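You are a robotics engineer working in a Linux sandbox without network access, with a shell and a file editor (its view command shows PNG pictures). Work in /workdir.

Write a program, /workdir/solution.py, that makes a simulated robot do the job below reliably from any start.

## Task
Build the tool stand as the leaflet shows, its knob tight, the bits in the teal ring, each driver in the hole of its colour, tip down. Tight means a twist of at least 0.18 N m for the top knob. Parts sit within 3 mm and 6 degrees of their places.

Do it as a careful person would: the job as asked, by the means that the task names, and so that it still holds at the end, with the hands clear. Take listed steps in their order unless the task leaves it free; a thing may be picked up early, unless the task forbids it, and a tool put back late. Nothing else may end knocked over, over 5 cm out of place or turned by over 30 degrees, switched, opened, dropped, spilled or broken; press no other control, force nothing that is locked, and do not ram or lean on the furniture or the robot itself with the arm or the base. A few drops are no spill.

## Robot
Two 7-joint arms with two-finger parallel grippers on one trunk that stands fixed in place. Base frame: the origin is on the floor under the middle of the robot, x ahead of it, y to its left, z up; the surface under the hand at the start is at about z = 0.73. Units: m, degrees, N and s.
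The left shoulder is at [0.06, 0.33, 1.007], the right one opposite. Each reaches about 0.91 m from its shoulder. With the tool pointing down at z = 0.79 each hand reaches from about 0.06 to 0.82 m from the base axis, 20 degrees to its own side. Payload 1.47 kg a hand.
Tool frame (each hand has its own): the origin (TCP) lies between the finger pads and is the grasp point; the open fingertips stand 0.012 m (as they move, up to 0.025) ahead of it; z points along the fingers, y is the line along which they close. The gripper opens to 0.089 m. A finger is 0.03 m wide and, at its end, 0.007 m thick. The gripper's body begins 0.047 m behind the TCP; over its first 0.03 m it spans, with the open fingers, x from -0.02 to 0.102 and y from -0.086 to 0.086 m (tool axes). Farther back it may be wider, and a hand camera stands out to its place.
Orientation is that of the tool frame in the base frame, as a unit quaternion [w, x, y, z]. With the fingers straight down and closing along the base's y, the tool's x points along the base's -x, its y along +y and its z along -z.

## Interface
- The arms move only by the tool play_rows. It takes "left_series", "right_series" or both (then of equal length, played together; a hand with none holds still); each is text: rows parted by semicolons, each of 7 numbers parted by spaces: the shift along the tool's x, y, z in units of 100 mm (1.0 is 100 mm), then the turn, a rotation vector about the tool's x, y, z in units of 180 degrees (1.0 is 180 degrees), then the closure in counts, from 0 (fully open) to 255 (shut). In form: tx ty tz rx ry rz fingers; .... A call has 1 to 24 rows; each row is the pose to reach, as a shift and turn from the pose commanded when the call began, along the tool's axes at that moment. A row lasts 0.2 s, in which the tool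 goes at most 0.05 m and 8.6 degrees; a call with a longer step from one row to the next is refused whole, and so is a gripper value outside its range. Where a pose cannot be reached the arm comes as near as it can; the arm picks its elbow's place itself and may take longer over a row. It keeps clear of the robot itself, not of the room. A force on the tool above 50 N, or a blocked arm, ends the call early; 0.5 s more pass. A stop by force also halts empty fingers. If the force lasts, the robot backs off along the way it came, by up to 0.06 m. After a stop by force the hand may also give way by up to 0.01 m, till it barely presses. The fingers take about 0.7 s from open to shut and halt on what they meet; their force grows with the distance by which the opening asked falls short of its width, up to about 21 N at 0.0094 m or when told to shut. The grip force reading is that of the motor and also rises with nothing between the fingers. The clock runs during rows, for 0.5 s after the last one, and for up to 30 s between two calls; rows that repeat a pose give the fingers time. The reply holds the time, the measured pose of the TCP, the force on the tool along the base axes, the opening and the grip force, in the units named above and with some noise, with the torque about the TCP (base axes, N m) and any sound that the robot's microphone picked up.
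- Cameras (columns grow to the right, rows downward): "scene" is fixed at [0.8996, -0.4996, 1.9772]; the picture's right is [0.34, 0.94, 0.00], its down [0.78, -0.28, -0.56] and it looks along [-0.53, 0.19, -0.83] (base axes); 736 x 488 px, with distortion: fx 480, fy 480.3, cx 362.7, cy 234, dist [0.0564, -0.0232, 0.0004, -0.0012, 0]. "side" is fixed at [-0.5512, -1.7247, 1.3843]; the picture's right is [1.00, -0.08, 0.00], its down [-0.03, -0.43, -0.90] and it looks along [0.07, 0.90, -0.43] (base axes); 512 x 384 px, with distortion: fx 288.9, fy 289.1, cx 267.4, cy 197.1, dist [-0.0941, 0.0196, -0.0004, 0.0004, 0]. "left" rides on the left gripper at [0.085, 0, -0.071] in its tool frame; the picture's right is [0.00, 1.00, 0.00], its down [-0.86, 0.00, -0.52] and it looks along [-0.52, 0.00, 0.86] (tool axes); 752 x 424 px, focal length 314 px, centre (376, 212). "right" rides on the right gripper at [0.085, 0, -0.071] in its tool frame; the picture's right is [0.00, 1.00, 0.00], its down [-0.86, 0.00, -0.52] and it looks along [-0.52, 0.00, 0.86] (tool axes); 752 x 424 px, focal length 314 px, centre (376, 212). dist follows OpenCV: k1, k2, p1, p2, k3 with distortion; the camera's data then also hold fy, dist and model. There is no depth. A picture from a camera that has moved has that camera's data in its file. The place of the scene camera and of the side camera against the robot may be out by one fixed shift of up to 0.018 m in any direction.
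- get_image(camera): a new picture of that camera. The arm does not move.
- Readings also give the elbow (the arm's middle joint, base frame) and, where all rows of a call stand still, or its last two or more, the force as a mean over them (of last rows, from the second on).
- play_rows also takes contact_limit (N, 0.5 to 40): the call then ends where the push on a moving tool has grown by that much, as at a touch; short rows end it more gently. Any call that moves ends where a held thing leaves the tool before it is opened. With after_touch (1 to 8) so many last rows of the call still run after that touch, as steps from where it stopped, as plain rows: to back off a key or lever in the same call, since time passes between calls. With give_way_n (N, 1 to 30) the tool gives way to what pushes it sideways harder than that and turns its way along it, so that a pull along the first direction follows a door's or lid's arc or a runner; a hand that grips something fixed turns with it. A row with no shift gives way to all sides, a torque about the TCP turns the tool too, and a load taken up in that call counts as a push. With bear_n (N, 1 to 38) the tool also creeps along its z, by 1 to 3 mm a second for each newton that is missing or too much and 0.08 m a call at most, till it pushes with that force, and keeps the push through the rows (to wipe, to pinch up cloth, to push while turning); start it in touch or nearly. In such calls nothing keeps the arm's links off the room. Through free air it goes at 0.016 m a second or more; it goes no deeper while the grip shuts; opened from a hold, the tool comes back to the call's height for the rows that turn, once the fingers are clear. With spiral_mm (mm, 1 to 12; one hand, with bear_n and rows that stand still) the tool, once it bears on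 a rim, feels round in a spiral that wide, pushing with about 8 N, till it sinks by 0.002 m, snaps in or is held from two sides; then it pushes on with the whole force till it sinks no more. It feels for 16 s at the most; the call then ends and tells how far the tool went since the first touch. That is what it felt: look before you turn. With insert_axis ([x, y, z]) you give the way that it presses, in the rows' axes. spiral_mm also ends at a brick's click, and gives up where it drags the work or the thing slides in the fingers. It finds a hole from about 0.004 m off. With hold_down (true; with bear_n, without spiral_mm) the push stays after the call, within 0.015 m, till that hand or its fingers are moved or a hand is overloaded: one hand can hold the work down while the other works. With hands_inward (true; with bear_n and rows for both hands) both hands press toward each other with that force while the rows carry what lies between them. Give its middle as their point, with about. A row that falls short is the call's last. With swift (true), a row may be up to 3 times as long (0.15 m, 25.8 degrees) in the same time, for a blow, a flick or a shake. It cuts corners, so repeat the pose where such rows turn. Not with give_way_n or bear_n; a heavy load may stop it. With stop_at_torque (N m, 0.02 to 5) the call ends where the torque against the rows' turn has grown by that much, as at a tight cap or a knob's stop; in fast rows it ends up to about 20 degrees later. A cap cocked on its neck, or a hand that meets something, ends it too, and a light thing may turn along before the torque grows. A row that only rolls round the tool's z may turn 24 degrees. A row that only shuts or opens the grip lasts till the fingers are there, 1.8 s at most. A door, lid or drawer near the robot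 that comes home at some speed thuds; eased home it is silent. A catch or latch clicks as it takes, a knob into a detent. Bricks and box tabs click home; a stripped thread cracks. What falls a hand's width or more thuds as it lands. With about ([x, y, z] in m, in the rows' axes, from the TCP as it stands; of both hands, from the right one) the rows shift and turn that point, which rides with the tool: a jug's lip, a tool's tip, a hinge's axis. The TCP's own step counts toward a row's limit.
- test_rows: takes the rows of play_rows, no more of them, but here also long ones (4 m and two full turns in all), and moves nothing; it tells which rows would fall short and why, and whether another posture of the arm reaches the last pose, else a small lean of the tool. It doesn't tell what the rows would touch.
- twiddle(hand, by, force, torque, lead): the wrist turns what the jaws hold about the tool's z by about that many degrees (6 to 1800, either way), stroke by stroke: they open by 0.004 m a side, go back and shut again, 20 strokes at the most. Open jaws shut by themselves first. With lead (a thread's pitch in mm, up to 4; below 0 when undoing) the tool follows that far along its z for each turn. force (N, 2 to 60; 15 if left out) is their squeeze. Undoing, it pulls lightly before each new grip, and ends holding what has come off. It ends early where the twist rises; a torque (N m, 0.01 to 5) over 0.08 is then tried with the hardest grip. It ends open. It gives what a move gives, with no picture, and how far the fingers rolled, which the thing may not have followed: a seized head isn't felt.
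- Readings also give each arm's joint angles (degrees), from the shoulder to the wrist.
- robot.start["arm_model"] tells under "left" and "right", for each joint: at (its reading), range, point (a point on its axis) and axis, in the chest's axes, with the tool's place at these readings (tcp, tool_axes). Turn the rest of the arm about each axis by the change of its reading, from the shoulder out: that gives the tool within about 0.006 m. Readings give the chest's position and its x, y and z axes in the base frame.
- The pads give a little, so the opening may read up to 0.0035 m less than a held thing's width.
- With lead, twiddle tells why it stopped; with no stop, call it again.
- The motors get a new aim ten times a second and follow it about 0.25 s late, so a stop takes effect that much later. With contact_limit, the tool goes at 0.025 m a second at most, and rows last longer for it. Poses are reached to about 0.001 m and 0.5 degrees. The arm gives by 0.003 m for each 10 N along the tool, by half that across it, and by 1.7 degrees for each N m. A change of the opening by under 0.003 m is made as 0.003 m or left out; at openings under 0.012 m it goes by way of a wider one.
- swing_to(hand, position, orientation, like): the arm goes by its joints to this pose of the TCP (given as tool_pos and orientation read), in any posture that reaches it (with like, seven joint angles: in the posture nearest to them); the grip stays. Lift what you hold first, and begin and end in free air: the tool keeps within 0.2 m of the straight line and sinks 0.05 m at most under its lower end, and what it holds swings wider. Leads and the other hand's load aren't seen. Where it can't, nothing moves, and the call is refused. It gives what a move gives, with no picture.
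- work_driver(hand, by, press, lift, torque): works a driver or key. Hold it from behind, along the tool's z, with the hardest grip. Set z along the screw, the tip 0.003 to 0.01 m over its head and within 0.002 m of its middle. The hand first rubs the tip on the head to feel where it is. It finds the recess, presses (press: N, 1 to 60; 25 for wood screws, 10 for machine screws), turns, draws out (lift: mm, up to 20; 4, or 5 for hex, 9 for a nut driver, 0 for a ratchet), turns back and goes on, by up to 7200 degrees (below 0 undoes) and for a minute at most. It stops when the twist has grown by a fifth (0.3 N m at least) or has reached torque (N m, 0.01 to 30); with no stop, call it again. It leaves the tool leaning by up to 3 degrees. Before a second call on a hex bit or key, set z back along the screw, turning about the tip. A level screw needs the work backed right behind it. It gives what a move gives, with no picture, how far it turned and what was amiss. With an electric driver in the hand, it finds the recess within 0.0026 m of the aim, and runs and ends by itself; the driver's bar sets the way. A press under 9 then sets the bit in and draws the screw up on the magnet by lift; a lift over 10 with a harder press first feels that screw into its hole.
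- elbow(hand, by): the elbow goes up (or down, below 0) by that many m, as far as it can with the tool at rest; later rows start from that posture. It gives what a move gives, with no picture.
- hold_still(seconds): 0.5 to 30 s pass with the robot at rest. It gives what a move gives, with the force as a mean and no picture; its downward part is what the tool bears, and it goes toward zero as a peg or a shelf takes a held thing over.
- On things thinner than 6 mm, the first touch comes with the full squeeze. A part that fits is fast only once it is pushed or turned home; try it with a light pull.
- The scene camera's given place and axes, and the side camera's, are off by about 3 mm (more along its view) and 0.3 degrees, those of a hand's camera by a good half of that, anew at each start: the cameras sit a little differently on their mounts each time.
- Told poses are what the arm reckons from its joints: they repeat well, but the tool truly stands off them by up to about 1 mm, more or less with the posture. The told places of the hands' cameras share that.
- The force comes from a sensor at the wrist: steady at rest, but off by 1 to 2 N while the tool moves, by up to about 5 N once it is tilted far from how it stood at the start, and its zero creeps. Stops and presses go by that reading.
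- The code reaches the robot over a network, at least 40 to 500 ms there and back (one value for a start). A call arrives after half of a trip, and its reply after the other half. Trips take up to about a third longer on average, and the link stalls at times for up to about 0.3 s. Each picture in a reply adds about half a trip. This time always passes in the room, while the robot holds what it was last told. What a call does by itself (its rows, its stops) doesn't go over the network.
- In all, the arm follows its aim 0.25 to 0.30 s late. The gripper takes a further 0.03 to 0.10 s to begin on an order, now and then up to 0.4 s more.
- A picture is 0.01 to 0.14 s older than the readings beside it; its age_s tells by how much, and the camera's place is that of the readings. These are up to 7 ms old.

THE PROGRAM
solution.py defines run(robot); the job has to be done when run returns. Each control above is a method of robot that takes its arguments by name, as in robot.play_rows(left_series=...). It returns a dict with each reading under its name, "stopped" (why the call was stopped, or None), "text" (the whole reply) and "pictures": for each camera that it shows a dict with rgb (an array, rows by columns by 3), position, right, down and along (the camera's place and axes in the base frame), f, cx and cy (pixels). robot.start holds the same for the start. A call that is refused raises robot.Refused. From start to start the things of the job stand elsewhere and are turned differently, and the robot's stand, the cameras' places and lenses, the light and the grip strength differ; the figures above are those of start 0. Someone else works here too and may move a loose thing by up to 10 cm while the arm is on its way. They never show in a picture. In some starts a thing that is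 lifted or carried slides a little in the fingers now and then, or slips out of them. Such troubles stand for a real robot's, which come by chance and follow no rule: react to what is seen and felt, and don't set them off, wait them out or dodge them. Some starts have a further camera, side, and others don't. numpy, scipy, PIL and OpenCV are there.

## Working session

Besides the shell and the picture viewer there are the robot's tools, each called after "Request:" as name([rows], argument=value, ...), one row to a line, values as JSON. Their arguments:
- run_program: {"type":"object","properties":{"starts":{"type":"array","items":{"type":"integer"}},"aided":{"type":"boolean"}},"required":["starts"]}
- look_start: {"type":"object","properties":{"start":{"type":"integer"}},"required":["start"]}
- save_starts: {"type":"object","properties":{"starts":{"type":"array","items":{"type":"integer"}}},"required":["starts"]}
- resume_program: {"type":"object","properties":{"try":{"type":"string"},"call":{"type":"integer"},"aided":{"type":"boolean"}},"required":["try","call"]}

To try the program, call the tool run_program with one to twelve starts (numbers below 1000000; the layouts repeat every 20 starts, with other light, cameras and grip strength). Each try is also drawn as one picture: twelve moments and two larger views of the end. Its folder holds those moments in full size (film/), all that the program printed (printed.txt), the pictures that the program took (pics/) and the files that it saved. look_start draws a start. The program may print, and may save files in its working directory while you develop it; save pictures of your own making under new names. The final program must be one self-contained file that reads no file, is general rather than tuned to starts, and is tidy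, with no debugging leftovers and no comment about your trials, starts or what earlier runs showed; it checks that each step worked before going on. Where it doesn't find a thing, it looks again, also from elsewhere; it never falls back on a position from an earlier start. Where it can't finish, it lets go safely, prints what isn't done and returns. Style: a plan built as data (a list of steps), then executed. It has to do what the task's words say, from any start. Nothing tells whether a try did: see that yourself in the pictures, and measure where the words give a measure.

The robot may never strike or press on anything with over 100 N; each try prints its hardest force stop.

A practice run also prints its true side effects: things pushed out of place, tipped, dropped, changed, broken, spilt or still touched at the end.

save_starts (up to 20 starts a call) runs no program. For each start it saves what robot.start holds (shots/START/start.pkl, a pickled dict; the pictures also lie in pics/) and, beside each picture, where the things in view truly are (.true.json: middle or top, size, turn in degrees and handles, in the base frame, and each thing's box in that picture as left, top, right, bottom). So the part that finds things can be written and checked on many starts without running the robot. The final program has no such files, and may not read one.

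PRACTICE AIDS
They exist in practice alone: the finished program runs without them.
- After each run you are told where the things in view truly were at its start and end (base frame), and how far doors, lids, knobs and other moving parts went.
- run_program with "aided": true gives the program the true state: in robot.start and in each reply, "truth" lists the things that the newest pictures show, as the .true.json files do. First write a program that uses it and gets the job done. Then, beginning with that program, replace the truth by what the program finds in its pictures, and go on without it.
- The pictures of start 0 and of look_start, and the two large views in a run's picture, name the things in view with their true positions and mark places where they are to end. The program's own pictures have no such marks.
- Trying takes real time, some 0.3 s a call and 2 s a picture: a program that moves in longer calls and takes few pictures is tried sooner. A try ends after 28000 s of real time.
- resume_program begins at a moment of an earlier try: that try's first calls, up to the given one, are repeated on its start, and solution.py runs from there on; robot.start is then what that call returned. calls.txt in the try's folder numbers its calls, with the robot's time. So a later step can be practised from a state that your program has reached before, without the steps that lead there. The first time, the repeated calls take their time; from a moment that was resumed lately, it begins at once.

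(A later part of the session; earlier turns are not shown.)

```bash
cd /workdir && cat src/g_skills.py
```

```text
# ---------------------------------------------------------------- choosing how to hold a part

STEEPEST = 62


@dataclass(frozen=True)
class Seat:
    """Where a part belongs: a place (mm) on a host, how far above it the part begins to go in, and how near is home."""
    host: str
    place: tuple
    depth: float
    slack: float = 2.5

    def pose(self, bench):
        return bench.parts[self.host].pose @ shift(*np.array(self.place) * MM)


def hold_of(kind, grip, about):
    """The part's pose in the tool's frame; a round part is taken to be turned as suits the tool."""
    return inverse(grip.grasp(about * kind.keyed))


def ways_to_seat(bench, arm, kind, grip, hold, seat, relief):
    """The costs and turns at which a part so held can go into its seat, the best first."""
    hand, ways = grip.hand(grip.release), []
    for about in ([0] if kind.keyed else range(0, 360, 10)) if slant_of(hold) < kind.slant else []:
        tool = seat.pose(bench) @ turn(Z, about) @ inverse(hold)
        cost = arm.strain(tool) + arm.strain(raised(tool, seat.depth * MM + 0.02))
        if cost < np.inf:
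            ways.append((cost + relief.crowding(carry(tool, hand)), about))
    return sorted(way for way in ways if way[0] < np.inf)


def choose_turn(bench, arm, kind, grip, hold, seat, relief, lead=()):
    """The best of the ways to seat a part that the arm can follow after these leading poses, or None."""
    start, wound = (lead[-1], arm.winding(lead[-1])) if lead else (arm.pose, arm.wound)
    points, tried = np.r_[grip.hand(grip.release), carry(hold, kind.shape.points)], []
    for _, about in ways_to_seat(bench, arm, kind, grip, hold, seat, relief):
        if len(tried) < 6 and all(abs(wrapped(about - other)) > 25 for other in tried):
            tried.append(about)
            tool = seat.pose(bench) @ turn(Z, about) @ inverse(hold)
            over = raised(tool, seat.depth * MM + 0.012)
            if arm.can_follow([*lead, *route(arm, start, over, wound, relief, points), *between(over, tool)]):
                return about
    return None


def ways_to_receive(kind, grip, hold):
    """The costs, grips and turns with which a second hand can take a part so held; only odd grips leave it room."""
    ways, turned = [], heading_of(inverse(hold))
    for taking, about in itertools.product(kind.grips if grip in kind.odd_grips else [], (turned, turned + 180)):
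        hand = taking.hand(taking.gape)
        room = min(distance_from_hand(opening, carry(hold @ taking.grasp(about) @ shift(z=-back), hand))
                   for opening in (grip.width * MM, grip.release) for back in (0, 0.02))
        if room > 2 * MM:
            ways.append((taking.cost + 4 * MM / room, taking, about))
    return ways


def lean_to_lay(kind, grip, hold):
    """The first of a part's leans at which it can be put on a table when so held, or None."""
    for lean in kind.leans:
        tool = turn(Y, lean) @ inverse(hold)
        lowest = carry(turn(Y, lean), kind.shape.points)[:, 2].min()
        if slant_of(tool) <= STEEPEST and carry(tool, grip.hand(grip.release))[:, 2].min() > lowest - 0.5 * MM:
            return lean
    return None


@lru_cache(None)
def detour(kind, grip):
    """The cost of getting from this grip to a better one, by way of the other hand or the table."""
    hold = hold_of(kind, grip, 0)
    if ways_to_receive(kind, grip, hold):
        return 22
    lean = lean_to_lay(kind, grip, hold)
    return np.inf if lean is None else 34 + 4 * kind.leans.index(lean) * (not kind.is_rod)


def way_in(part, grip, tool, relief):
    """From which shift the open fingers can slide on to the part, if possible from above; or None."""
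    hand = carry(tool, hand_points(grip.gape))
    up = unit(Z - tool[:3, 1] * tool[2, 1])
    directions = [carry(turn(tool[:3, 1], side * degrees), up) for degrees in range(0, 76, 15) for side in (-1, 1)][1:]
    clear = min(part.points[:, 2].max() - hand[:, 2].min(), 0.025) + 5 * MM
    return relief.way_out(hand, [way for way in directions if way @ tool[:3, 2] < -0.3], clear)


def ways_to_pick(bench, part, seat, relief, grips):
    """The costs, arms, grips and turns with which a part can be picked up, and whether it can then be seated at once."""
    kind, options, onward = part.kind, [], {}
    for grip, about in itertools.product(grips, range(0, 360, 10)):
        tool = part.pose @ grip.grasp(about)
        if slant_of(tool) > STEEPEST or abs(tool[2, 1]) > 0.5:
            continue
        strains = {arm: arm.strain(tool) + arm.strain(raised(tool, 0.06)) + 0.5 * bench.resting(arm) for arm in bench.arms}
        room = relief.crowding(carry(tool, grip.hand(grip.gape))) if min(strains.values()) < np.inf else np.inf
        for arm, strain in strains.items():
            cost = strain + room + grip.cost + 10 * abs(tool[2, 1]) + slant_of(tool) / 30 + 8 * part.tried.count(grip)
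            if cost < np.inf:
                key = arm, grip, about * kind.keyed
                if key not in onward:
                    onward[key] = ways_to_seat(bench, arm, kind, grip, hold_of(kind, grip, about), seat, relief)
                options += [(cost + seating, arm, grip, about, True) for seating, _ in onward[key][:1]]
                options.append((cost + detour(kind, grip), arm, grip, about, False))
    return sorted((option for option in options if option[0] < np.inf), key=lambda option: option[0])


def choose_pick(bench, part, seat, grips):
    """The arm, grip, turn and way in with which a part is best picked up on its way to its seat, or None."""
    kind, relief, tried = part.kind, bench.relief(part), []
    for cost, arm, grip, about, direct in ways_to_pick(bench, part, seat, relief, grips):
        tool = part.pose @ grip.grasp(about)
        if len(tried) > 30 or any((direct, arm) == other[:2] and np.linalg.norm(step_between(tool, other[2])[3:]) < 0.4 for other in tried):
            continue
        way = way_in(part, grip, tool, relief)
        log("option", round(cost, 1), direct, arm.side, about, grip, None if way is None else way / MM)
        if way is not None:
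            tried.append((direct, arm, tool))
            bench.make_way(arm)
            lead = bench.way_to(arm, shift(*way) @ tool, grip.gape) + [tool]
            if arm.can_follow(lead) and not (
                    direct and choose_turn(bench, arm, kind, grip, hold_of(kind, grip, about), seat, relief, lead) is None):
                return arm, grip, about, way
    return None


# ---------------------------------------------------------------- taking parts and putting them down

MEETING_PLACE = (0.37, 0.0, 0.96)
LONGEST_SLIDE = 10
WIDE_PINCH = 16 * MM


def lose(part, text):
    part.state = "lost"
    part.misses.append(part.middle)
    return Mishap(text)


def close_on(arm, part, grip, about):
    """Shuts the fingers; tells whether they hold the part, and if so notes how."""
    arm.open_to(0)
    log("gripped", arm.opening, arm.force)
    if not (2 if grip.roll else max(0.77 * grip.width, grip.width - 4.5)) < arm.opening / MM < grip.width + grip.spare + 2:
        return False
    hold, gripped = hold_of(part.kind, grip, about), np.array([0, 0, grip.height * MM])
    hold[:3, 3] += (carry(inverse(arm.pose) @ part.pose, gripped) - carry(hold, gripped)) * (1, 0, 1)
    part.state, arm.load, arm.grip, arm.hold = "held", part, grip, hold
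    return True


def look_before_gripping(bench, arm, part):
    """Sees where a part is from just above it; a rod that has fallen is known better from the looks that found it."""
    if part.state == "racked":
        bench.track_rack(bench.look(arm))
    elif not part.kind.is_rod:
        picture = bench.look(arm)
        if not bench.track([part], [picture], RESTING, 0.55):
            raise lose(part, f"the {part.name} is not where it was")
        turned = best_turn(part.shape, part.pose, [picture], bench.bodies(part)) if part.kind.keyed else part.pose
        if np.degrees(np.linalg.norm(step_between(part.pose, turned)[3:])) > 10:
            part.pose = turned
            raise Mishap(f"the {part.name} is turned another way than it seemed")


def twist(bench, arm, by, torque):
    """Turns the held knob on its thread; tells whether the twist has reached this torque."""
    reply = arm.read(bench.robot.twiddle(hand=arm.side, by=by, force=15, torque=torque, lead=np.copysign(KNOB_PITCH, by)))
    log("twist", reply["stopped"])
    if not arm.still_holds:
        raise Mishap("the knob slipped out of the fingers")
    return "torque asked" in (reply["stopped"] or "")


def unscrew(bench, arm):
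    """Turns the knob back until it follows a light pull; one that does not is left on its thread."""
    for _ in range(6):
        arm.open_to(0)
        start = arm.pose
        if not arm.move(raised(start, 5 * MM), stride=0.5 * MM, contact_limit=4):
            return
        arm.move(start)
        twist(bench, arm, -720, 2 * KNOB_TORQUE)
    let_go(arm, "lost")
    raise Mishap("the knob does not come off")


def true_up(bench, part, arm, about):
    """A bit that has fallen back into the rack may lean in its hole; two pinches at right angles set it upright."""
    relief, part.may_lean = bench.relief(part), False
    for quarter in (90, 0):
        tools = [part.pose @ grip.grasp(about + quarter + half) for grip in BIT.grips for half in (0, 180)]
        costs = [arm.strain(tool) + relief.crowding(carry(tool, hand_points(WIDE_PINCH)))
                 + np.linalg.norm((tool - part.pose)[:2, 3]) / (5 * MM) for tool in tools]
        tool = tools[np.argmin(costs)]
        if min(costs) < np.inf and arm.can_follow(bench.way_to(arm, tool, WIDE_PINCH)):
            bench.fly(arm, raised(tool, 0.025), WIDE_PINCH)
            if not arm.move(tool, stride=3 * MM, contact_limit=4):
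                arm.open_to(0)
                arm.open_to(WIDE_PINCH)
            arm.move(raised(tool, 0.025), stride=0.01)


def pick(bench, part, arm, grip, about, way):
    if part.may_lean:
        true_up(bench, part, arm, about)
    part.tried.append(grip)
    hover = raised(shift(*way) @ part.pose @ grip.grasp(about), (7 if part.kind.is_rod else 25) * MM)
    bench.travel(arm, hover, grip.gape)
    look_before_gripping(bench, arm, part)
    target, relief = part.pose @ grip.grasp(about), bench.relief(part)
    grazing = carry(target, hand_points(grip.gape))[:, 2].min() < part.points[:, 2].min() + 1.5 * MM
    poses = between(arm.pose, shift(*way) @ target, stride=4 * MM)
    poses += between(poses[-1], shift(*4 * MM * unit(way)) @ target, stride=4 * MM)
    poses += between(poses[-1], raised(target, -1.2 * MM * grazing), stride=(1 if grazing else 4) * MM)
    if arm.follow(poses, contact_limit=5) and distance_between(arm.pose, target) > 2.5 * MM:
        raise lose(part, f"the fingers met something on their way to the {part.name}")
    if not close_on(arm, part, grip, about):
        wrong_end = part.kind is BIT and MM < arm.opening < grip.width * MM
        arm.open_to(grip.gape)
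        if not wrong_end:
            raise lose(part, f"the fingers missed the {part.name}")
        part.pose, part.state = part.pose @ shift(z=part.kind.height * MM) @ turn(Y, 180), "loose"
        raise Mishap(f"the {part.name} lies the other way round")
    part.misses.clear()
    part.tried.pop()
    if part.kind is KNOB and np.linalg.norm(part.middle[:2] - bench.post[:2]) < 8 * MM:
        unscrew(bench, arm)
    if part.kind.is_rod and lean_of(part.pose) < 25:
        lift = max(0.02, relief.shortfall(carry(part.pose, [(0, 0, 0)])) + 8 * MM) * part.pose[:3, 2]
    else:
        bench.back_out(arm)
        lift = 0.02 * Z
    arm.move(shift(*lift) @ arm.pose, stride=0.01)
    check_hold(bench, arm)


def check_hold(bench, arm, picture=None):
    """Makes sure that the part is still held, and sees how far it has slid; a rod hardly shows between the pads."""
    part = arm.load
    if not arm.still_holds:
        raise Mishap(f"the {part.name} slipped out of the fingers")
    if not part.kind.is_rod:
        picture, doubt = picture or bench.look(arm), (3, 1, 3, 2, 3, 2) if part.kind.keyed else (3, 0.2, 3, 0.3, 3, 0.01)
        found = fit_about(picture.tool @ shift(z=0.015), [Body(part.shape, picture.tool @ arm.hold)], [picture], doubt)
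        if found.support > 0.5:
            arm.hold = inverse(picture.tool) @ found.pose @ picture.tool @ arm.hold


def meet(bench, giver):
    """Holds the part out where the other hand can take it; returns that hand's grip and turn, or None."""
    taker, options = bench.other(giver), []
    for cost, grip, about in ways_to_receive(giver.load.kind, giver.grip, giver.hold):
        taken = giver.hold @ grip.grasp(about)
        for heading, tilt in itertools.product(range(0, 360, 15), range(-90, 91, 15)):
            given = tool_at(MEETING_PLACE, heading, tilt)
            tools = (giver, given), (taker, given @ taken), (taker, given @ taken @ shift(z=-0.1))
            awkward = sum(arm.strain(tool) + (slant_of(tool) / 45) ** 2 + 4 * arm.sense * tool[1, 2] for arm, tool in tools)
            options.append((cost + awkward, given, given @ taken, grip, about))
    for cost, given, taken, grip, about in sorted(options, key=lambda option: option[0])[:20]:
        log("meeting", round(cost, 1), given[:3, 2], taken[:3, 2], about, grip)
        bench.make_way(giver)
        if cost < np.inf and giver.can_follow(bench.way_to(giver, given)):
            bench.fly(giver, given)
            if taker.can_follow(bench.way_to(taker, taken @ shift(z=-0.1)) + between(taken @ shift(z=-0.1), taken)):
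                return grip, about
    return None


def hand_over(bench, giver, grip, about):
    """The other hand takes the part by its top, so that it can be put in upright."""
    part, taker = giver.load, bench.other(giver)
    check_hold(bench, giver)
    part.pose = giver.pose @ giver.hold
    target = part.pose @ grip.grasp(about)
    bench.fly(taker, target @ shift(z=-0.1), grip.gape)
    taker.move(target @ shift(z=-0.035))
    met = taker.move(target, stride=3 * MM, contact_limit=6) and distance_between(taker.pose, target) > 3 * MM
    if met or not close_on(taker, part, grip, about):
        taker.open_to(grip.gape)
        taker.move(taker.pose @ shift(z=-0.1))
        return put_down(bench, giver)
    giver.load = None
    giver.open_to(giver.grip.release)
    giver.move(giver.pose @ shift(z=-0.015), stride=5 * MM)
    giver.move(giver.pose @ shift(z=-0.08))
    check_hold(bench, taker)


def let_go(arm, state):
    part = arm.load
    part.pose, part.state, arm.load = arm.pose @ arm.hold, state, None
    arm.open_to(arm.grip.release)
    arm.move(raised(arm.pose, 0.045), stride=0.01)


def put_down(bench, arm):
    """Sets the held part on the open mat, a keyed part turned as on the post."""
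    check_hold(bench, arm)
    part, kind, relief = arm.load, arm.load.kind, bench.relief()
    lean, rim = lean_to_lay(kind, arm.grip, arm.hold), max(kind.radius, kind.height / 2) * MM + 0.025
    places = grid(bench.post, *((low + rim, high - rim) for low, high in MAT), 0.02)
    worth = np.minimum(relief.room(places), rim + 0.07) - 0.1 * np.linalg.norm(places - arm.shoulder - 0.3 * X, axis=1)
    points, options = arm.outline(arm.grip.release), []
    for place, heading in itertools.product(places[np.argsort(-worth)[:6]], range(0, 360, 15) if lean is not None else []):
        pose = shift(*place) @ turn(Z, heading) @ turn(Y, lean) @ shift(z=-kind.height / 2 * MM)
        tool = pose @ inverse(arm.hold)
        tool = raised(tool, TABLE + MM - carry(tool, points)[:, 2].min())
        askew = abs(wrapped(heading - yaw_of(bench.base.pose))) * kind.keyed
        options.append((arm.strain(tool) + relief.crowding(carry(tool, points)) + askew / 15, tool))
    bench.make_way(arm)
    for cost, tool in sorted(options, key=lambda option: option[0])[:12]:
        if cost < np.inf and arm.can_follow(bench.way_to(arm, tool)):
            bench.fly(arm, raised(tool, 0.015))
            arm.move(raised(tool, -4 * MM), stride=1.5 * MM, contact_limit=4)
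            return let_go(arm, "lost")
    raise Mishap(f"there is no room to put the {part.name} down")


def move_stand(bench, place):
    """Carries the whole stand by its knob to a place on the mat, just clear of it."""
    def tools(about):
        tool = knob.pose @ grip.grasp(about)
        return tool, shift(*(place - bench.post) * (1, 1, 0)) @ tool

    def cost(arm, about):
        return sum(map(arm.strain, tools(about))) + abs(np.diff([arm.winding(tool) for tool in tools(about)])[0]) / 20 \
            + relief.crowding(carry(tools(about)[0], grip.hand(grip.release)))

    knob, grip, stand = bench.parts["knob"], KNOB.grips[0], [bench.base] + bench.in_state("placed")
    relief = bench.relief(knob)
    arm, about = min(itertools.product(bench.arms, range(0, 360, 10)), key=lambda option: cost(*option))
    bench.measure_stand(arm)
    start, end = tools(about)
    if cost(arm, about) == np.inf or not arm.can_follow(bench.way_to(arm, start, grip.release) + between(start, end)):
        raise Mishap("the stand cannot be moved")
    bench.travel(arm, raised(start, 0.025), grip.release)
    if not arm.move(start, stride=3 * MM, contact_limit=5):
        arm.open_to(0)
        if abs(arm.opening / MM - grip.width) < 4:
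            arm.move(raised(start, 7 * MM), stride=2 * MM) or arm.move(raised(end, 7 * MM), stride=6 * MM)
            arm.move(raised(arm.pose, start[2, 3] - arm.pose[2, 3]), stride=2 * MM, contact_limit=15)
            for part in stand:
                part.pose = shift(*(arm.pose - start)[:2, 3]) @ part.pose
        arm.open_to(grip.release)
    arm.move(raised(arm.pose, 0.045), stride=0.01)
    bench.measure_stand(arm)
    log("stand moved", (bench.post - place) / MM, yaw_of(bench.base.pose))


def move_stand_from(bench, part):
    """Moves the stand away from a rod that has fallen too near it for the hand; tells whether it did."""
    toward, relief = part.middle - bench.post, bench.relief(bench.base, *bench.in_state("placed"))
    if bench.stand_place is not None or not 0.058 < np.linalg.norm(toward[:2]) < 0.16:
        return False
    foot = bench.post + np.c_[polar(BASE.radius * MM, np.arange(0, 360, 10)), np.full(36, 2 * MM)]
    ways = [way for way in np.c_[polar(0.11, np.arange(75, 286, 15)), np.zeros(15)] if way @ toward < 0
            and all(relief.shortfall(foot[(foot - bench.post) @ way > 0] + share * way, 0.01) < 0 for share in (0.25, 0.5, 0.75, 1))]
    if ways:
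        bench.stand_place = bench.post
        move_stand(bench, bench.post + min(ways, key=lambda way: way @ toward))
    return bool(ways)


def return_stand(bench):
    """Puts the stand back where it stood, if it was moved away."""
    if bench.stand_place is not None:
        move_stand(bench, bench.stand_place)
        if np.linalg.norm(bench.post - bench.stand_place) > 5 * MM:
            raise Mishap("the stand is not back in its place")
        bench.stand_place = None


def plan_pick(bench, part, seat):
    """How to pick a part up: in a proper grip, if need be with the stand out of the way, or else crudely."""
    kind = part.kind
    choice = choose_pick(bench, part, seat, [*kind.grips, *kind.odd_grips])
    if choice is None and kind.is_rod and move_stand_from(bench, part):
        choice = choose_pick(bench, part, seat, [*kind.grips, *kind.odd_grips])
    choice = choice or choose_pick(bench, part, seat, kind.crude_grips)
    if choice is None:
        part.state = "stuck"
        raise Mishap(f"there is no room to grip the {part.name}")
    return choice


def take(bench, part, seat):
    """Gets the part into a hand that can seat it; returns that arm and the turn at which it does."""
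    for _ in range(8):
        arm = next((arm for arm in bench.arms if arm.load is part), None)
        if arm is None:
            if part.state == "lost":
                find_again(bench, part)
            arm, *choice = plan_pick(bench, part, seat)
            if seat.host == "base":
                bench.measure_stand(arm)
            pick(bench, part, arm, *choice)
        bench.make_way(arm)
        about = choose_turn(bench, arm, part.kind, arm.grip, arm.hold, seat, bench.relief())
        if about is not None:
            return arm, about
        meeting = meet(bench, arm)
        hand_over(bench, arm, *meeting) if meeting else put_down(bench, arm)
    raise Mishap(f"no grip on the {part.name} suits its seat")


# ---------------------------------------------------------------- putting parts in place

def bring(bench, part, seat):
    """Carries the part to just above its seat and looks at both; returns the arm and the part's pose once it is home."""
    arm, about = take(bench, part, seat)
    on_seat = turn(Z, about) @ inverse(arm.hold)
    bench.travel(arm, raised(seat.pose(bench) @ on_seat, seat.depth * MM + 0.012))
    picture = bench.look(arm)
    check_hold(bench, arm, picture)
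    if seat.host == "rack":
        bench.track_rack(picture)
    elif not part.kind.keyed:
        if not bench.track_stand([picture]):
            bench.measure_stand(bench.other(arm))
            bench.travel(arm, raised(seat.pose(bench) @ on_seat, seat.depth * MM + 0.012))
        elif part.kind.is_rod:
            bench.track([bench.parts[seat.host]], [picture], (0.5, 0.5, 0.3, 0.05, 0.05, 1))
    return arm, seat.pose(bench) @ turn(Z, about)


def gap_over(arm, home):
    return (arm.pose @ arm.hold - home)[2, 3] / MM


def lower(arm, home, depth):
    """Lowers the held part until it bears; returns how far (mm) it stays above its seat, below 0 if it met nothing."""
    seated = home @ inverse(arm.hold)
    poses = between(arm.pose, raised(seated, (depth + 3) * MM), stride=3 * MM)
    poses += between(poses[-1], raised(seated, 3 * MM), stride=(1.5 if depth < 20 else 3) * MM)
    poses += between(poses[-1], raised(seated, -7 * MM), stride=1 * MM)
    stop = arm.follow(poses, contact_limit=5)
    log("lower", bool(stop), (arm.pose[:3, 3] - seated[:3, 3]) / MM, arm.force, arm.torque)
    return gap_over(arm, home)


def lower_on(arm, home):
    """A bump on the way stops a part that is free to go on, so it is lowered again as long as it sinks."""
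    gap, before = gap_over(arm, home), np.inf
    while 1.5 < gap < before - 0.7 and arm.still_holds:
        arm.move(raised(arm.pose, -(gap + 7) * MM), stride=(1 if gap < 10 else 2) * MM, contact_limit=6)
        gap, before = gap_over(arm, home), gap
        log("lower on", (arm.pose @ arm.hold - home)[:3, 3] / MM, arm.force, arm.torque)
    return gap


def feel_round(arm, width):
    """Feels round for the opening with the held part."""
    arm.follow([arm.pose] * 2, bear_n=8, spiral_mm=width, insert_axis=(-arm.pose[2, :3]).tolist())
    log("spiral", arm.force, arm.torque)


def withdraw(bench, arm, home, seat, text):
    """Lifts a part off a seat that it did not go into. It is put down so that it is taken anew; a driver goes by the rack."""
    part = arm.load
    arm.move(raised(arm.pose, max(seat.depth - gap_over(arm, home) + 8, 5) * MM), stride=5 * MM)
    if part.kind is not DRIVER or seat.host == "rack":
        put_down(bench, arm)
    return Mishap(f"the {part.name} {text}")


def insert(bench, part, seat, state):
    """A part that bears too early may have slid in the fingers; with a rod, that shows only once it is let go."""
    arm, home = bring(bench, part, seat)
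    lower(arm, home, seat.depth)
    if lower_on(arm, home) > seat.slack:
        check_hold(bench, arm)
    if gap_over(arm, home) > seat.slack:
        feel_round(arm, 2 if part.kind is DRIVER else 3.5)
    gap = lower_on(arm, home)
    if not arm.still_holds:
        raise Mishap(f"the {part.name} slipped out of the fingers")
    if not -5.5 < gap < (LONGEST_SLIDE if part.kind.is_rod else seat.slack):
        raise withdraw(bench, arm, home, seat, "did not go home")
    let_go(arm, state if gap < seat.slack else "lost")
    part.pose = seat.pose(bench)
    return arm


def check_placed(bench, arm, part, seat):
    """Sees that a part of the stand sits on the post, if need be from elsewhere."""
    others = bench.views_of(bench.post, 0.175, bench.nearest_arms(bench.post))
    for picture in itertools.chain([bench.look(arm)], others):
        bench.track_stand([picture])
        seen = bench.track([part], [picture], (1, 1, 2, 0.1, 0.1, 2 if part.kind.keyed else 0.01), 0.45)
        if seen and distance_between(part.pose, seat.pose(bench)) < 3 * MM:
            part.pose = part.pose if part.kind.keyed else seat.pose(bench)
            return
        part.pose = seat.pose(bench)
    raise lose(part, f"the {part.name} is not seen in its place")
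```

```bash
cd /workdir && cat src/h_plan.py
```

```text
# ---------------------------------------------------------------- the steps

def survey(bench, step):
    if bench.base.pose is None or bench.rack.pose is None:
        find_fixtures(bench)
    find_leaflet(bench)
    find_loose(bench)


def is_in_place(bench, part, seat):
    """Finds the part if it is lost; it may have fallen into its seat."""
    if part.state in ("lost", "stuck"):
        find_again(bench, part)
        if part.is_at(seat.pose(bench)):
            part.pose, part.state = seat.pose(bench), "placed"
    return part.state == "placed"


def stack(bench, step):
    part = bench.parts[step.part]
    if not is_in_place(bench, part, step.seat):
        check_placed(bench, insert(bench, part, step.seat, "placed"), part, step.seat)


def screw_on(bench, step):
    """The knob meets its thread some way above its seat, and is tight only if it has run all the way down."""
    part, seat = bench.parts[step.part], step.seat
    arm, home = bring(bench, part, seat)
    if lower(arm, home, seat.depth) > KNOB_THREAD + 1.3:
        feel_round(arm, 3)
    check_hold(bench, arm)
    if abs(gap_over(arm, home) - KNOB_THREAD) > 3:
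        raise withdraw(bench, arm, home, seat, "did not meet its thread")
    tight = any(gap_over(arm, home) > -4 and twist(bench, arm, 900, KNOB_TORQUE) for _ in range(6))
    if not tight or gap_over(arm, home) > seat.slack:
        unscrew(bench, arm)
        raise withdraw(bench, arm, home, seat, "did not come tight on its seat")
    let_go(arm, "placed")
    part.pose = seat.pose(bench)
    bench.track_stand([bench.look(arm)])


def read_hole_colours(bench, step):
    disc = bench.parts["colour disc"]
    rings = [carry(disc.pose, np.c_[polar(8.1, np.arange(0, 360, 15)) + hole, np.full(24, 6)] * MM) for hole in DRIVER_HOLES]
    place = disc.pose[:3, 3]
    bench.hole_colours = bench.read_colours([lambda picture, ring=ring: ring for ring in rings],
                                            bench.views_of(place, 0.12, bench.nearest_arms(place)))


def handle_spots(driver, picture):
    """Points of a driver's handle that face the camera."""
    axis = carry(driver.pose, np.outer(np.arange(66, 108, 2), Z) * MM)
    return axis + 4.6 * MM * unit((picture.eye - axis) * (1, 1, 0))


def read_driver_colours(bench, step):
    drivers = [part for part in bench.parts.values() if part.kind is DRIVER]

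    def pictures():
        place = np.mean([driver.pose[:3, 3] for driver in drivers], 0) + 0.08 * Z
        for picture in bench.views_of(place - 0.05 * X, 0.12, bench.nearest_arms(place), (15, 50, 100)):
            bench.track_rack(picture)
            yield picture

    for driver, name in zip(drivers, bench.read_colours([partial(handle_spots, driver) for driver in drivers], pictures())):
        driver.colour = name


def note_bench(bench, step):
    record_bench(bench, step.part)


def part_for(bench, step):
    """A step names its part, or else the hole whose colour the part has."""
    if step.part in bench.parts:
        return bench.parts[step.part]
    return next(part for part in bench.parts.values() if part.colour == bench.hole_colours[step.part])


def fit_rod(bench, step):
    """A driver is put in the stand only straight from the rack, which sets it true in the fingers."""
    part = part_for(bench, step)
    if not is_in_place(bench, part, step.seat):
        if part.kind is DRIVER and part.state != "racked":
            insert(bench, part, Seat("rack", tuple(part.slot[:3, 3] / MM), 48, 20), "racked")
        insert(bench, part, step.seat, "placed")
        if not is_in_place(bench, part, step.seat):
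            raise Mishap(f"the {part.name} did not go home")
    return_stand(bench)


def inspect(bench, step):
    """A rod that is not seen in its hole counts as lost, so that its step is done again."""
    rods = [part for part in bench.in_state("placed") if part.kind is step.part]
    tops = np.array([carry(rod.pose, 0.7 * rod.kind.height * MM * Z) + 5 * MM * way for rod in rods for way in (X, -X, Y, -Y)])
    views = bench.choose_views(tops, [tops.mean(0)], 4, bench.airspace(), bench.bodies()) if rods else []
    pictures = list(bench.visit(views).values())
    bench.track_stand(pictures)
    log("INSPECT", [picture.number for picture in pictures])
    for rod in rods:
        if rod.kind is BIT:
            found = likeliest_bit([BitSpotter(picture, bench.bodies(rod)) for picture in pictures], bits_in_holes([rod.pose], 4))
        else:
            found = likeliest_driver([rod.pose], pictures, bench.bodies(rod), slides=(0, 5))
        log("   ", rod.name, round(found.support), ((carry(found.pose, rod.kind.height / 2 * MM * Z) - rod.middle) / MM).round(1).tolist())
        if found.support < -1 or not rod.is_at(found.pose):
            rod.state = "lost"


# ---------------------------------------------------------------- the plan

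TRIES, ROUNDS = 6, 3


@dataclass(frozen=True, eq=False)
class Step:
    """The steps that follow can go on without one that may wait."""
    text: str
    action: callable
    part: object = None
    seat: Seat = None
    may_wait: bool = False


def on_post(height):
    return Seat("base", (0, 0, BASE_TOP + height), STUD_TOP - BASE_TOP - height)


PLAN = [
    Step("find the parts", survey),
    Step("put the well disc on the post", stack, "well disc", on_post(0)),
    Step("put the spacer tube on the post", stack, "spacer tube", on_post(28)),
    Step("put the colour disc on the post", stack, "colour disc", on_post(58)),
    Step("read the colours of the holes", read_hole_colours),
    Step("put the teal ring on the post", stack, "teal ring", on_post(80)),
    Step("screw the knob tight", screw_on, "knob", Seat("teal ring", (0, 0, 22), 8)),
    Step("read the colours of the drivers", read_driver_colours),
    Step("note how the bench looks before the bits", note_bench, BIT),
    *[Step(f"put bit {6 - k} in the teal ring", fit_rod, f"bit {6 - k}",
           Seat("teal ring", (*BIT_HOLES[hole], BIT_SEAT), 6, 3.2), may_wait=True)
      for k, hole in enumerate((1, 0, 2, 5, 3, 4))],
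    Step("see that the bits stand in the teal ring", inspect, BIT, may_wait=True),
    Step("note how the bench looks before the drivers", note_bench, DRIVER),
    *[Step(f"put the matching driver in hole {hole + 1}", fit_rod, hole,
           Seat("colour disc", (*DRIVER_HOLES[hole], DRIVER_SEAT), 60), may_wait=True)
      for hole in (1, 2, 0, 3, 7, 4, 6, 5)],
    Step("see that the drivers stand in their holes", inspect, DRIVER, may_wait=True),
]


def recover(bench):
    """Notes what has left a hand, and takes empty hands up from the work."""
    for arm in bench.arms:
        if arm.load is not None and not arm.still_holds:
            part, arm.load = arm.load, None
            part.pose, part.state = arm.pose @ arm.hold, "lost"
        if arm.load is None and not bench.resting(arm):
            bench.back_out(arm)
            arm.move(raised(arm.pose, 0.04), stride=0.01)


def tidy_up(bench):
    """Puts down what is still held, where no room is found for it on whatever is below, and puts the stand back."""
    for arm in bench.arms:
        try:
            if arm.load is not None:
                put_down(bench, arm)
        except Mishap:
            arm.move(raised(arm.pose, TABLE - arm.pose[2, 3]), stride=4 * MM, contact_limit=4)
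            let_go(arm, "lost")
    try:
        return_stand(bench)
    except Mishap as mishap:
        print(mishap)
        recover(bench)


def attempt(bench, step):
    log("==", step.text)
    log(dump(bench))
    for _ in range(TRIES):
        try:
            step.action(bench, step)
            return True
        except (Mishap, bench.robot.Refused) as mishap:
            print(f"{step.text}: {mishap}")
            recover(bench)
    tidy_up(bench)
    return False


def run(robot):
    def undone():
        return [step for step in PLAN if step not in done or step.seat and part_for(bench, step).state != "placed"]

    bench, done, failures = Bench(robot), set(), Counter()
    while undone():
        step = min(undone(), key=lambda step: failures[step] * step.may_wait)
        if failures[step] == ROUNDS:
            break
        if attempt(bench, step):
            done.add(step)
        else:
            failures[step] += 1
    for arm in bench.arms:
        bench.rest(arm)
    for step in undone():
        print("not done:", step.text)
```

```bash
cd /workdir && cat src/f_bench.py | sed -n 1,330p
```

```text
# ---------------------------------------------------------------- room to move

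class Relief:
    """All that stands on the ground and begins below some height. What stays above it can come and go straight up."""
    CELL, CORNER, SIZE = 2 * MM, np.array([0.0, -0.8]), (500, 800)

    def __init__(self, bodies, ground=TABLE, below=np.inf):
        self.ground, self.solids, self.widened = np.full(self.SIZE, ground, np.float32), [], {}
        for body in bodies:
            for (normals, offsets), corners in zip(body.shape.solids, body.shape.corners):
                normals = normals @ body.pose[:3, :3].T
                scale = np.where(normals[:, 2] > 0.95, 10, 1)
                self.solids.append((carry(body.pose, corners), normals.T * scale, (offsets + normals @ body.pose[:3, 3]) * scale))
        self.solids = sorted((solid for solid in self.solids if solid[0][:, 2].min() < below), key=lambda solid: solid[0][:, 2].max())
        self.bounds = np.reshape([(corners.min(0), corners.max(0)) for corners, _, _ in self.solids], (-1, 2, 3))
        heights = np.zeros(self.SIZE, np.float32)
        for corners, _, _ in self.solids:
            cv2.fillConvexPoly(heights, cv2.convexHull(np.int32(np.c_[self.cells(corners)[::-1]])), float(corners[:, 2].max()))
        self.heights = np.maximum(heights, self.ground)

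    def cells(self, points):
        index = np.clip(np.round((points[..., :2] - self.CORNER) / self.CELL).astype(int), 0, np.array(self.SIZE) - 1)
        return index[..., 0], index[..., 1]

    def under(self, points, margin=0.0):
        """The height of the tallest thing within a margin of each point; with a margin below 0, of the lowest."""
        count = round(margin / self.CELL)
        if count not in self.widened:
            disc = cv2.getStructuringElement(cv2.MORPH_ELLIPSE, (2 * abs(count) + 1,) * 2)
            self.widened[count] = (cv2.erode if count < 0 else cv2.dilate)(self.heights, disc)
        return self.widened[count][self.cells(points)]

    def with_stray(self, kind):
        """Makes room for a bit or driver that may stand or lean anywhere."""
        length = kind.height * MM
        spread = cv2.dilate(self.heights, np.ones((1 + int(length / 2 / self.CELL),) * 2))
        self.heights, self.widened = np.maximum(self.heights, np.minimum(spread + 0.8 * length, TABLE + 0.2)), {}
        return self

    def room(self, points):
        """How far the bare table reaches round each point."""
        bare = np.uint8(self.heights < TABLE + MM)
        return cv2.distanceTransform(bare, cv2.DIST_L2, 5)[self.cells(points)] * self.CELL

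    def shortfall(self, points, margin=0.0):
        """How far these points must rise to clear all that stands within a margin of them."""
        return float(np.max(self.under(points, margin) - points[:, 2]))

    def clearance(self, points, limit=0.024):
        """How near these points come to anything, up to a limit; height over a level face counts tenfold."""
        points = points[self.under(points, limit) + limit / 10 > points[:, 2]]
        if len(points):
            limit = min(limit, 10 * np.min(points[:, 2] - self.ground[self.cells(points)]))
            lows, highs = self.bounds[:, 0] - limit, self.bounds[:, 1] + limit
            for k in np.flatnonzero(np.all((lows < points.max(0)) & (highs > points.min(0)), 1)):
                if limit > 0:
                    near, (_, normals, offsets) = points[np.all((points > lows[k]) & (points < highs[k]), 1)], self.solids[k]
                    limit = (near @ normals - offsets).max(1).min(initial=limit)
        return limit

    def crowding(self, points):
        """0 with room all round, more where it is tight, infinite where the points would touch."""
        clearance = self.clearance(points)
        return 0.024 / max(clearance, MM) - 1 if clearance > 0 else np.inf

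    def way_out(self, points, directions, least=0.0):
        """The shortest shift in one of these directions after which the points can go straight up, or None."""
        for distance in np.arange(4 * MM, 0.12, 4 * MM):
            directions = [way for way in directions if self.clearance(points + distance * way, MM) > 0]
            for way in directions:
                if distance >= least and self.shortfall(points + distance * way) < 0:
                    return distance * way
        return None


def ground_round(post, leaflet):
    """The heights of the table, of the things beside the mat, and of the leaflet, which leans back from its foot."""
    x, y = (Relief.CORNER[k] + Relief.CELL * np.arange(Relief.SIZE[k]) for k in (0, 1))
    beside = np.select([np.abs(y - post[1]) > 0.52, np.abs(y - post[1]) > 0.40], [0.105, 0.035])
    foot = leaflet[0, 3] + leaflet[0, 1] / leaflet[1, 1] * np.clip(y - leaflet[1, 3], -0.21, 0.21) - 3 * MM
    return TABLE + np.maximum(beside, np.clip(np.tan(np.radians(LEAFLET_SLOPE)) * (x[:, None] - foot), 0, 0.3))


def within_a_row(a, b):
    step = step_between(a, b)
    return np.linalg.norm(step[:3]) < 0.036 and np.degrees(np.linalg.norm(step[3:])) < 8.1


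def route(arm, start, end, wound, relief, points):
    """Poses from start to end: straight up, over whatever is or may come in the way, straight down."""
    def clear_height(pose):
        placed = carry(pose, points)
        return pose[2, 3] + max(0, relief.shortfall(placed, 12 * MM) + 0.012, TABLE + 0.04 - placed[:, 2].min())

    way = [start] + between(start, end, arm.sweep(start, end, wound), stride=0.01, twist=4)
    needed = np.array([clear_height(pose) for pose in way])
    needed = np.maximum(needed, np.maximum(np.r_[needed[1:], 0], np.r_[0, needed[:-1]]))
    heights = np.minimum(np.maximum.accumulate(needed), np.maximum.accumulate(needed[::-1])[::-1])
    for order in (slice(None), slice(None, None, -1)):
        slope = 0.02 * np.arange(len(way))
        heights[order] = np.maximum.accumulate(heights[order] + slope) - slope
    way = [raised(pose, height - pose[2, 3]) for pose, height in zip(way, heights)]
    poses = [start]
    for pose, following in zip(way, way[1:] + [None]):
        if len(poses) == 1 or following is None or not within_a_row(poses[-1], following):
            poses += between(poses[-1], pose)
    return poses[1:] + between(poses[-1], end)


# ---------------------------------------------------------------- the bench and what is on it

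LOOSE_PARTS = {"well disc": WELL_DISC, "colour disc": COLOUR_DISC, "teal ring": BIT_RING,
               "spacer tube": SPACER, "knob": KNOB}
MAT = (-0.205, 0.11), (-0.30, 0.30)
RESTING = (3, 3, 0.5, 0.05, 0.05, 2)
FIXED = (2, 2, 0.5, 0.05, 0.05, 0.3)
ANYHOW = (4, 4, 4, 8, 8, 8)


@dataclass(eq=False)
class Part(Body):
    """Its state is one of fixed, loose, stuck, racked, held, lost and placed; a lost part keeps the pose that it had last.

    slot is a rod's place in the rack; misses holds the places where the part seemed to be and was not, and tried the
    grips that failed on it.
    """
    name: str = ""
    kind: Kind = None
    state: str = "lost"
    slot: np.ndarray = None
    colour: str = None
    may_lean: bool = False
    misses: list = field(default_factory=list)
    tried: list = field(default_factory=list)

    @property
    def middle(self):
        return carry(self.pose, (0, 0, self.kind.height / 2 * MM))

    @property
    def points(self):
        return carry(self.pose, self.shape.points)

    def unmissed(self, places, also=()):
        """Whether the part may be at these places: it was not missed there twice, and they are none of these others."""
        reach, misses = (0.3 * self.kind.height if self.kind.is_rod else 15) * MM, [*self.misses, *also, *also]
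        return sum((np.linalg.norm(places - miss, axis=-1) < reach for miss in misses), np.zeros(places.shape[:-1])) < 2

    def is_at(self, pose, slack=3):
        """Whether the part is within this many mm of a pose, and leans no more than it can in its seat."""
        lean = 22 if self.kind is BIT else 5
        return np.linalg.norm(self.middle - carry(pose, self.kind.height / 2 * MM * Z)) < slack * MM and lean_of(self.pose) < lean


def new_part(name, kind, state="lost", slot=None):
    return Part(kind.shape, None, name, kind, state, slot)


class Bench:
    """The arms, and where everything is as far as they have seen."""

    def __init__(self, robot):
        self.robot = robot
        self.arms = [Arm(robot, side) for side in ("left", "right")]
        self.base, self.rack, self.leaflet = new_part("base", BASE), new_part("rack", RACK), new_part("leaflet", LEAFLET)
        parts = [self.base, self.rack] + [new_part(name, kind) for name, kind in LOOSE_PARTS.items()]
        for word, kind, places in (("bit", BIT, RACK_BITS), ("driver", DRIVER, RACK_DRIVERS)):
            parts += [new_part(f"{word} {k + 1}", kind, "racked", shift(*np.array([*place, RACK_FLOOR]) * MM))
                      for k, place in enumerate(places)]
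        self.parts = {part.name: part for part in parts}
        self.ground, self.hole_colours, self.stand_place = TABLE, None, None
        self.records, self.care = {}, {}

    @property
    def post(self):
        return None if self.base.pose is None else self.base.pose[:3, 3]

    def in_state(self, *states):
        return [part for part in self.parts.values() if part.state in states and part.pose is not None]

    def bodies(self, *left_out):
        return [part for part in self.in_state("fixed", "loose", "stuck", "racked", "placed") if part not in left_out]

    def loads(self):
        return [Body(arm.load.shape, arm.pose @ arm.hold) for arm in self.arms if arm.load is not None]

    def fill_rack(self):
        for part in self.parts.values():
            if part.state == "racked":
                part.pose = self.rack.pose @ part.slot

    def relief(self, *left_out):
        return Relief(self.bodies(*left_out), self.ground)

    def airspace(self):
        """The relief with room for the rods whose places are not known."""
        relief = self.relief()
        for kind in {part.kind for part in self.in_state("lost") if part.kind.is_rod}:
            relief.with_stray(kind)
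        return relief

    # ------------------------------------------------------------ moving about

    def other(self, arm):
        return self.arms[arm is self.arms[0]]

    def make_way(self, arm):
        if not self.resting(self.other(arm)):
            self.rest(self.other(arm))
        if arm.askew > 50 and arm.load is None:
            self.rest(arm)

    def travel(self, arm, end, opening=None):
        """Goes to a pose with the other arm out of the way."""
        self.make_way(arm)
        self.fly(arm, end, opening)

    def way_to(self, arm, end, opening=None):
        return route(arm, arm.pose, end, arm.wound, self.airspace(), arm.outline(opening or arm.opening))

    def fly(self, arm, end, opening=None):
        """The fingers open or close only once the hand is clear of what it was near. After a bump, all goes gently."""
        poses = self.way_to(arm, end, opening)
        if opening is not None:
            if self.airspace().shortfall(carry(arm.pose, hand_points(opening)), 6 * MM) > 0:
                arm.follow(poses[:np.argmax([pose[2, 3] for pose in poses]) + 1])
                poses = self.way_to(arm, end, opening)
            arm.set_opening(opening)
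        stop = arm.follow(poses, **self.care)
        if stop:
            if "force" in stop or "blocked" in stop:
                self.care = {"contact_limit": 10}
            raise Mishap(f"the {arm.side} arm stopped on its way: {stop}")

    def back_out(self, arm):
        """Takes a hand and its load from under whatever is above them."""
        start = raised(arm.pose, 3 * MM)
        directions = [Z, *unit(np.c_[polar(1, np.arange(0, 360, 20)), np.full(18, 0.25)])]
        way = self.relief().way_out(carry(start, arm.outline()), directions)
        log("back out", None if way is None else way / MM)
        if way is not None and way[:2].any():
            arm.move(start, shift(*way) @ start, stride=4 * MM, contact_limit=5)

    def resting(self, arm):
        return distance_between(arm.pose, arm.rest_pose) < 0.02

    def rest(self, arm):
        try:
            self.fly(arm, arm.rest_pose)
        except Mishap:
            arm.move(raised(arm.pose, max(0, 1.0 - arm.pose[2, 3])))
        if arm.askew > 15 or not self.resting(arm):
            arm.swing(arm.rest_pose)

    # ------------------------------------------------------------ looking

    def look(self, arm):
        return arm.look().balance(self.post)

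    def nearest_arms(self, place):
        empty = [arm for arm in self.arms if arm.load is None]
        return sorted(empty, key=lambda arm: np.linalg.norm(arm.shoulder - place) + 0.15 * self.resting(arm))

    def views_of(self, place, height, arms, swings=(25, 75, 130)):
        """Pictures of a place from this height above it, taken from one side after another."""
        for arm, swing in itertools.product(arms, swings):
            heading = arm.bearing(shift(*place) @ DOWN) + arm.sense * swing
            pose = tool_at(place + [*polar(-0.3 * height + 0.025, heading), height], heading, 0)
            pose = raised(pose, max(0, self.airspace().shortfall(carry(pose, hand_points(FULL_OPENING)), 12 * MM) + 0.012))
            if arm.strain(pose) < np.inf:
                self.travel(arm, pose, FULL_OPENING)
                yield self.look(arm)

    def overviews(self):
        """Pictures of the whole mat, the most useful first."""
        left, right = self.arms
        for arm, x, y, z, heading, tilt in [
                (left, -0.10, 0.13, 1.00, 5, 15), (right, -0.10, -0.19, 1.00, -5, 15),
                (right, 0.0, -0.33, 0.98, -25, 5), (left, -0.03, 0.06, 0.98, -10, 5),
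                (left, -0.02, 0.28, 0.97, 30, 10), (left, -0.17, 0.2, 0.97, 20, 20),
                (right, -0.17, -0.08, 0.97, 0, 20), (right, -0.05, -0.10, 0.99, -40, 0)]:
            pose = tool_at((self.post[0] + x, self.post[1] + y, z), heading, tilt)
            if arm.winding(pose, 0) < 12:
                pose = tool_at(pose[:3, 3], arm.bearing(pose) + 20 * arm.sense, tilt)
            if arm.strain(pose) < np.inf:
                self.travel(arm, pose, FULL_OPENING)
                yield self.look(arm)

    def choose_views(self, targets, aims, count, relief, others):
        """Arms and poses that show these points, each as near as there is room and where it adds most to the others."""
        hand, options, chosen = hand_points(FULL_OPENING), [], []
        for aim, heading, tilt in itertools.product(aims, range(0, 360, 20), (5, -15, -32)):
            for distance in (0.13, 0.16, 0.19, 0.22, 0.26, 0.3):
                pose = tool_at(aim, heading, tilt) @ shift(*-CAMERA_MOUNT[:3, 3] - distance * carry(turn(Y, -20), Z))
                arms = [arm for arm in self.arms if arm.strain(pose) < 6]
                if arms and relief.shortfall(carry(pose, hand), 12 * MM) < -0.02:
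                    view = arms[0].view_at(pose)
                    worth = view.shows(targets, others) / np.linalg.norm(view.eye - targets, axis=1)
                    worth *= 0.5 + np.linalg.norm(unit(view.eye - aim)[:2])
                    options += [(arm, pose, unit(view.eye - targets), worth / (1 + arm.strain(pose) / 10)) for arm in arms]
                    break
        while options and len(chosen) < count:
            options.sort(key=lambda option: option[3].sum() * (0.9 if self.resting(option[0]) else 1))
            arm, pose, sights, seen = options.pop()
            chosen.append((arm, pose))
            for _, _, other_sights, worth in options:
                worth *= np.where(seen > 0, np.clip(np.linalg.norm(other_sights - sights, axis=1), 0.1, 0.6), 1)
        return chosen

    def visit(self, views):
        """The pictures from those of these views that can be reached, by their place in the list."""
        order = [(self.resting(arm), arm.side, arm.winding(pose), k) for k, (arm, pose) in enumerate(views)]
        pictures = {}
        for *_, k in sorted(order):
            arm, pose = views[k]
            self.make_way(arm)
            if arm.can_follow(self.way_to(arm, pose, FULL_OPENING)):
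                self.fly(arm, pose, FULL_OPENING)
                pictures[k] = self.look(arm)
        return pictures

    def close_ups(self, part, pose, count):
        """Pictures from several sides of a part that is thought to have this pose."""
        others, state = self.bodies(part), part.state
        part.pose, part.state = pose, "loose"
        targets = carry(pose, np.outer(np.linspace(0, part.kind.height, 9) * MM, Z))
        targets[:, 2] = np.maximum(targets[:, 2], TABLE + 2 * MM)
        try:
```

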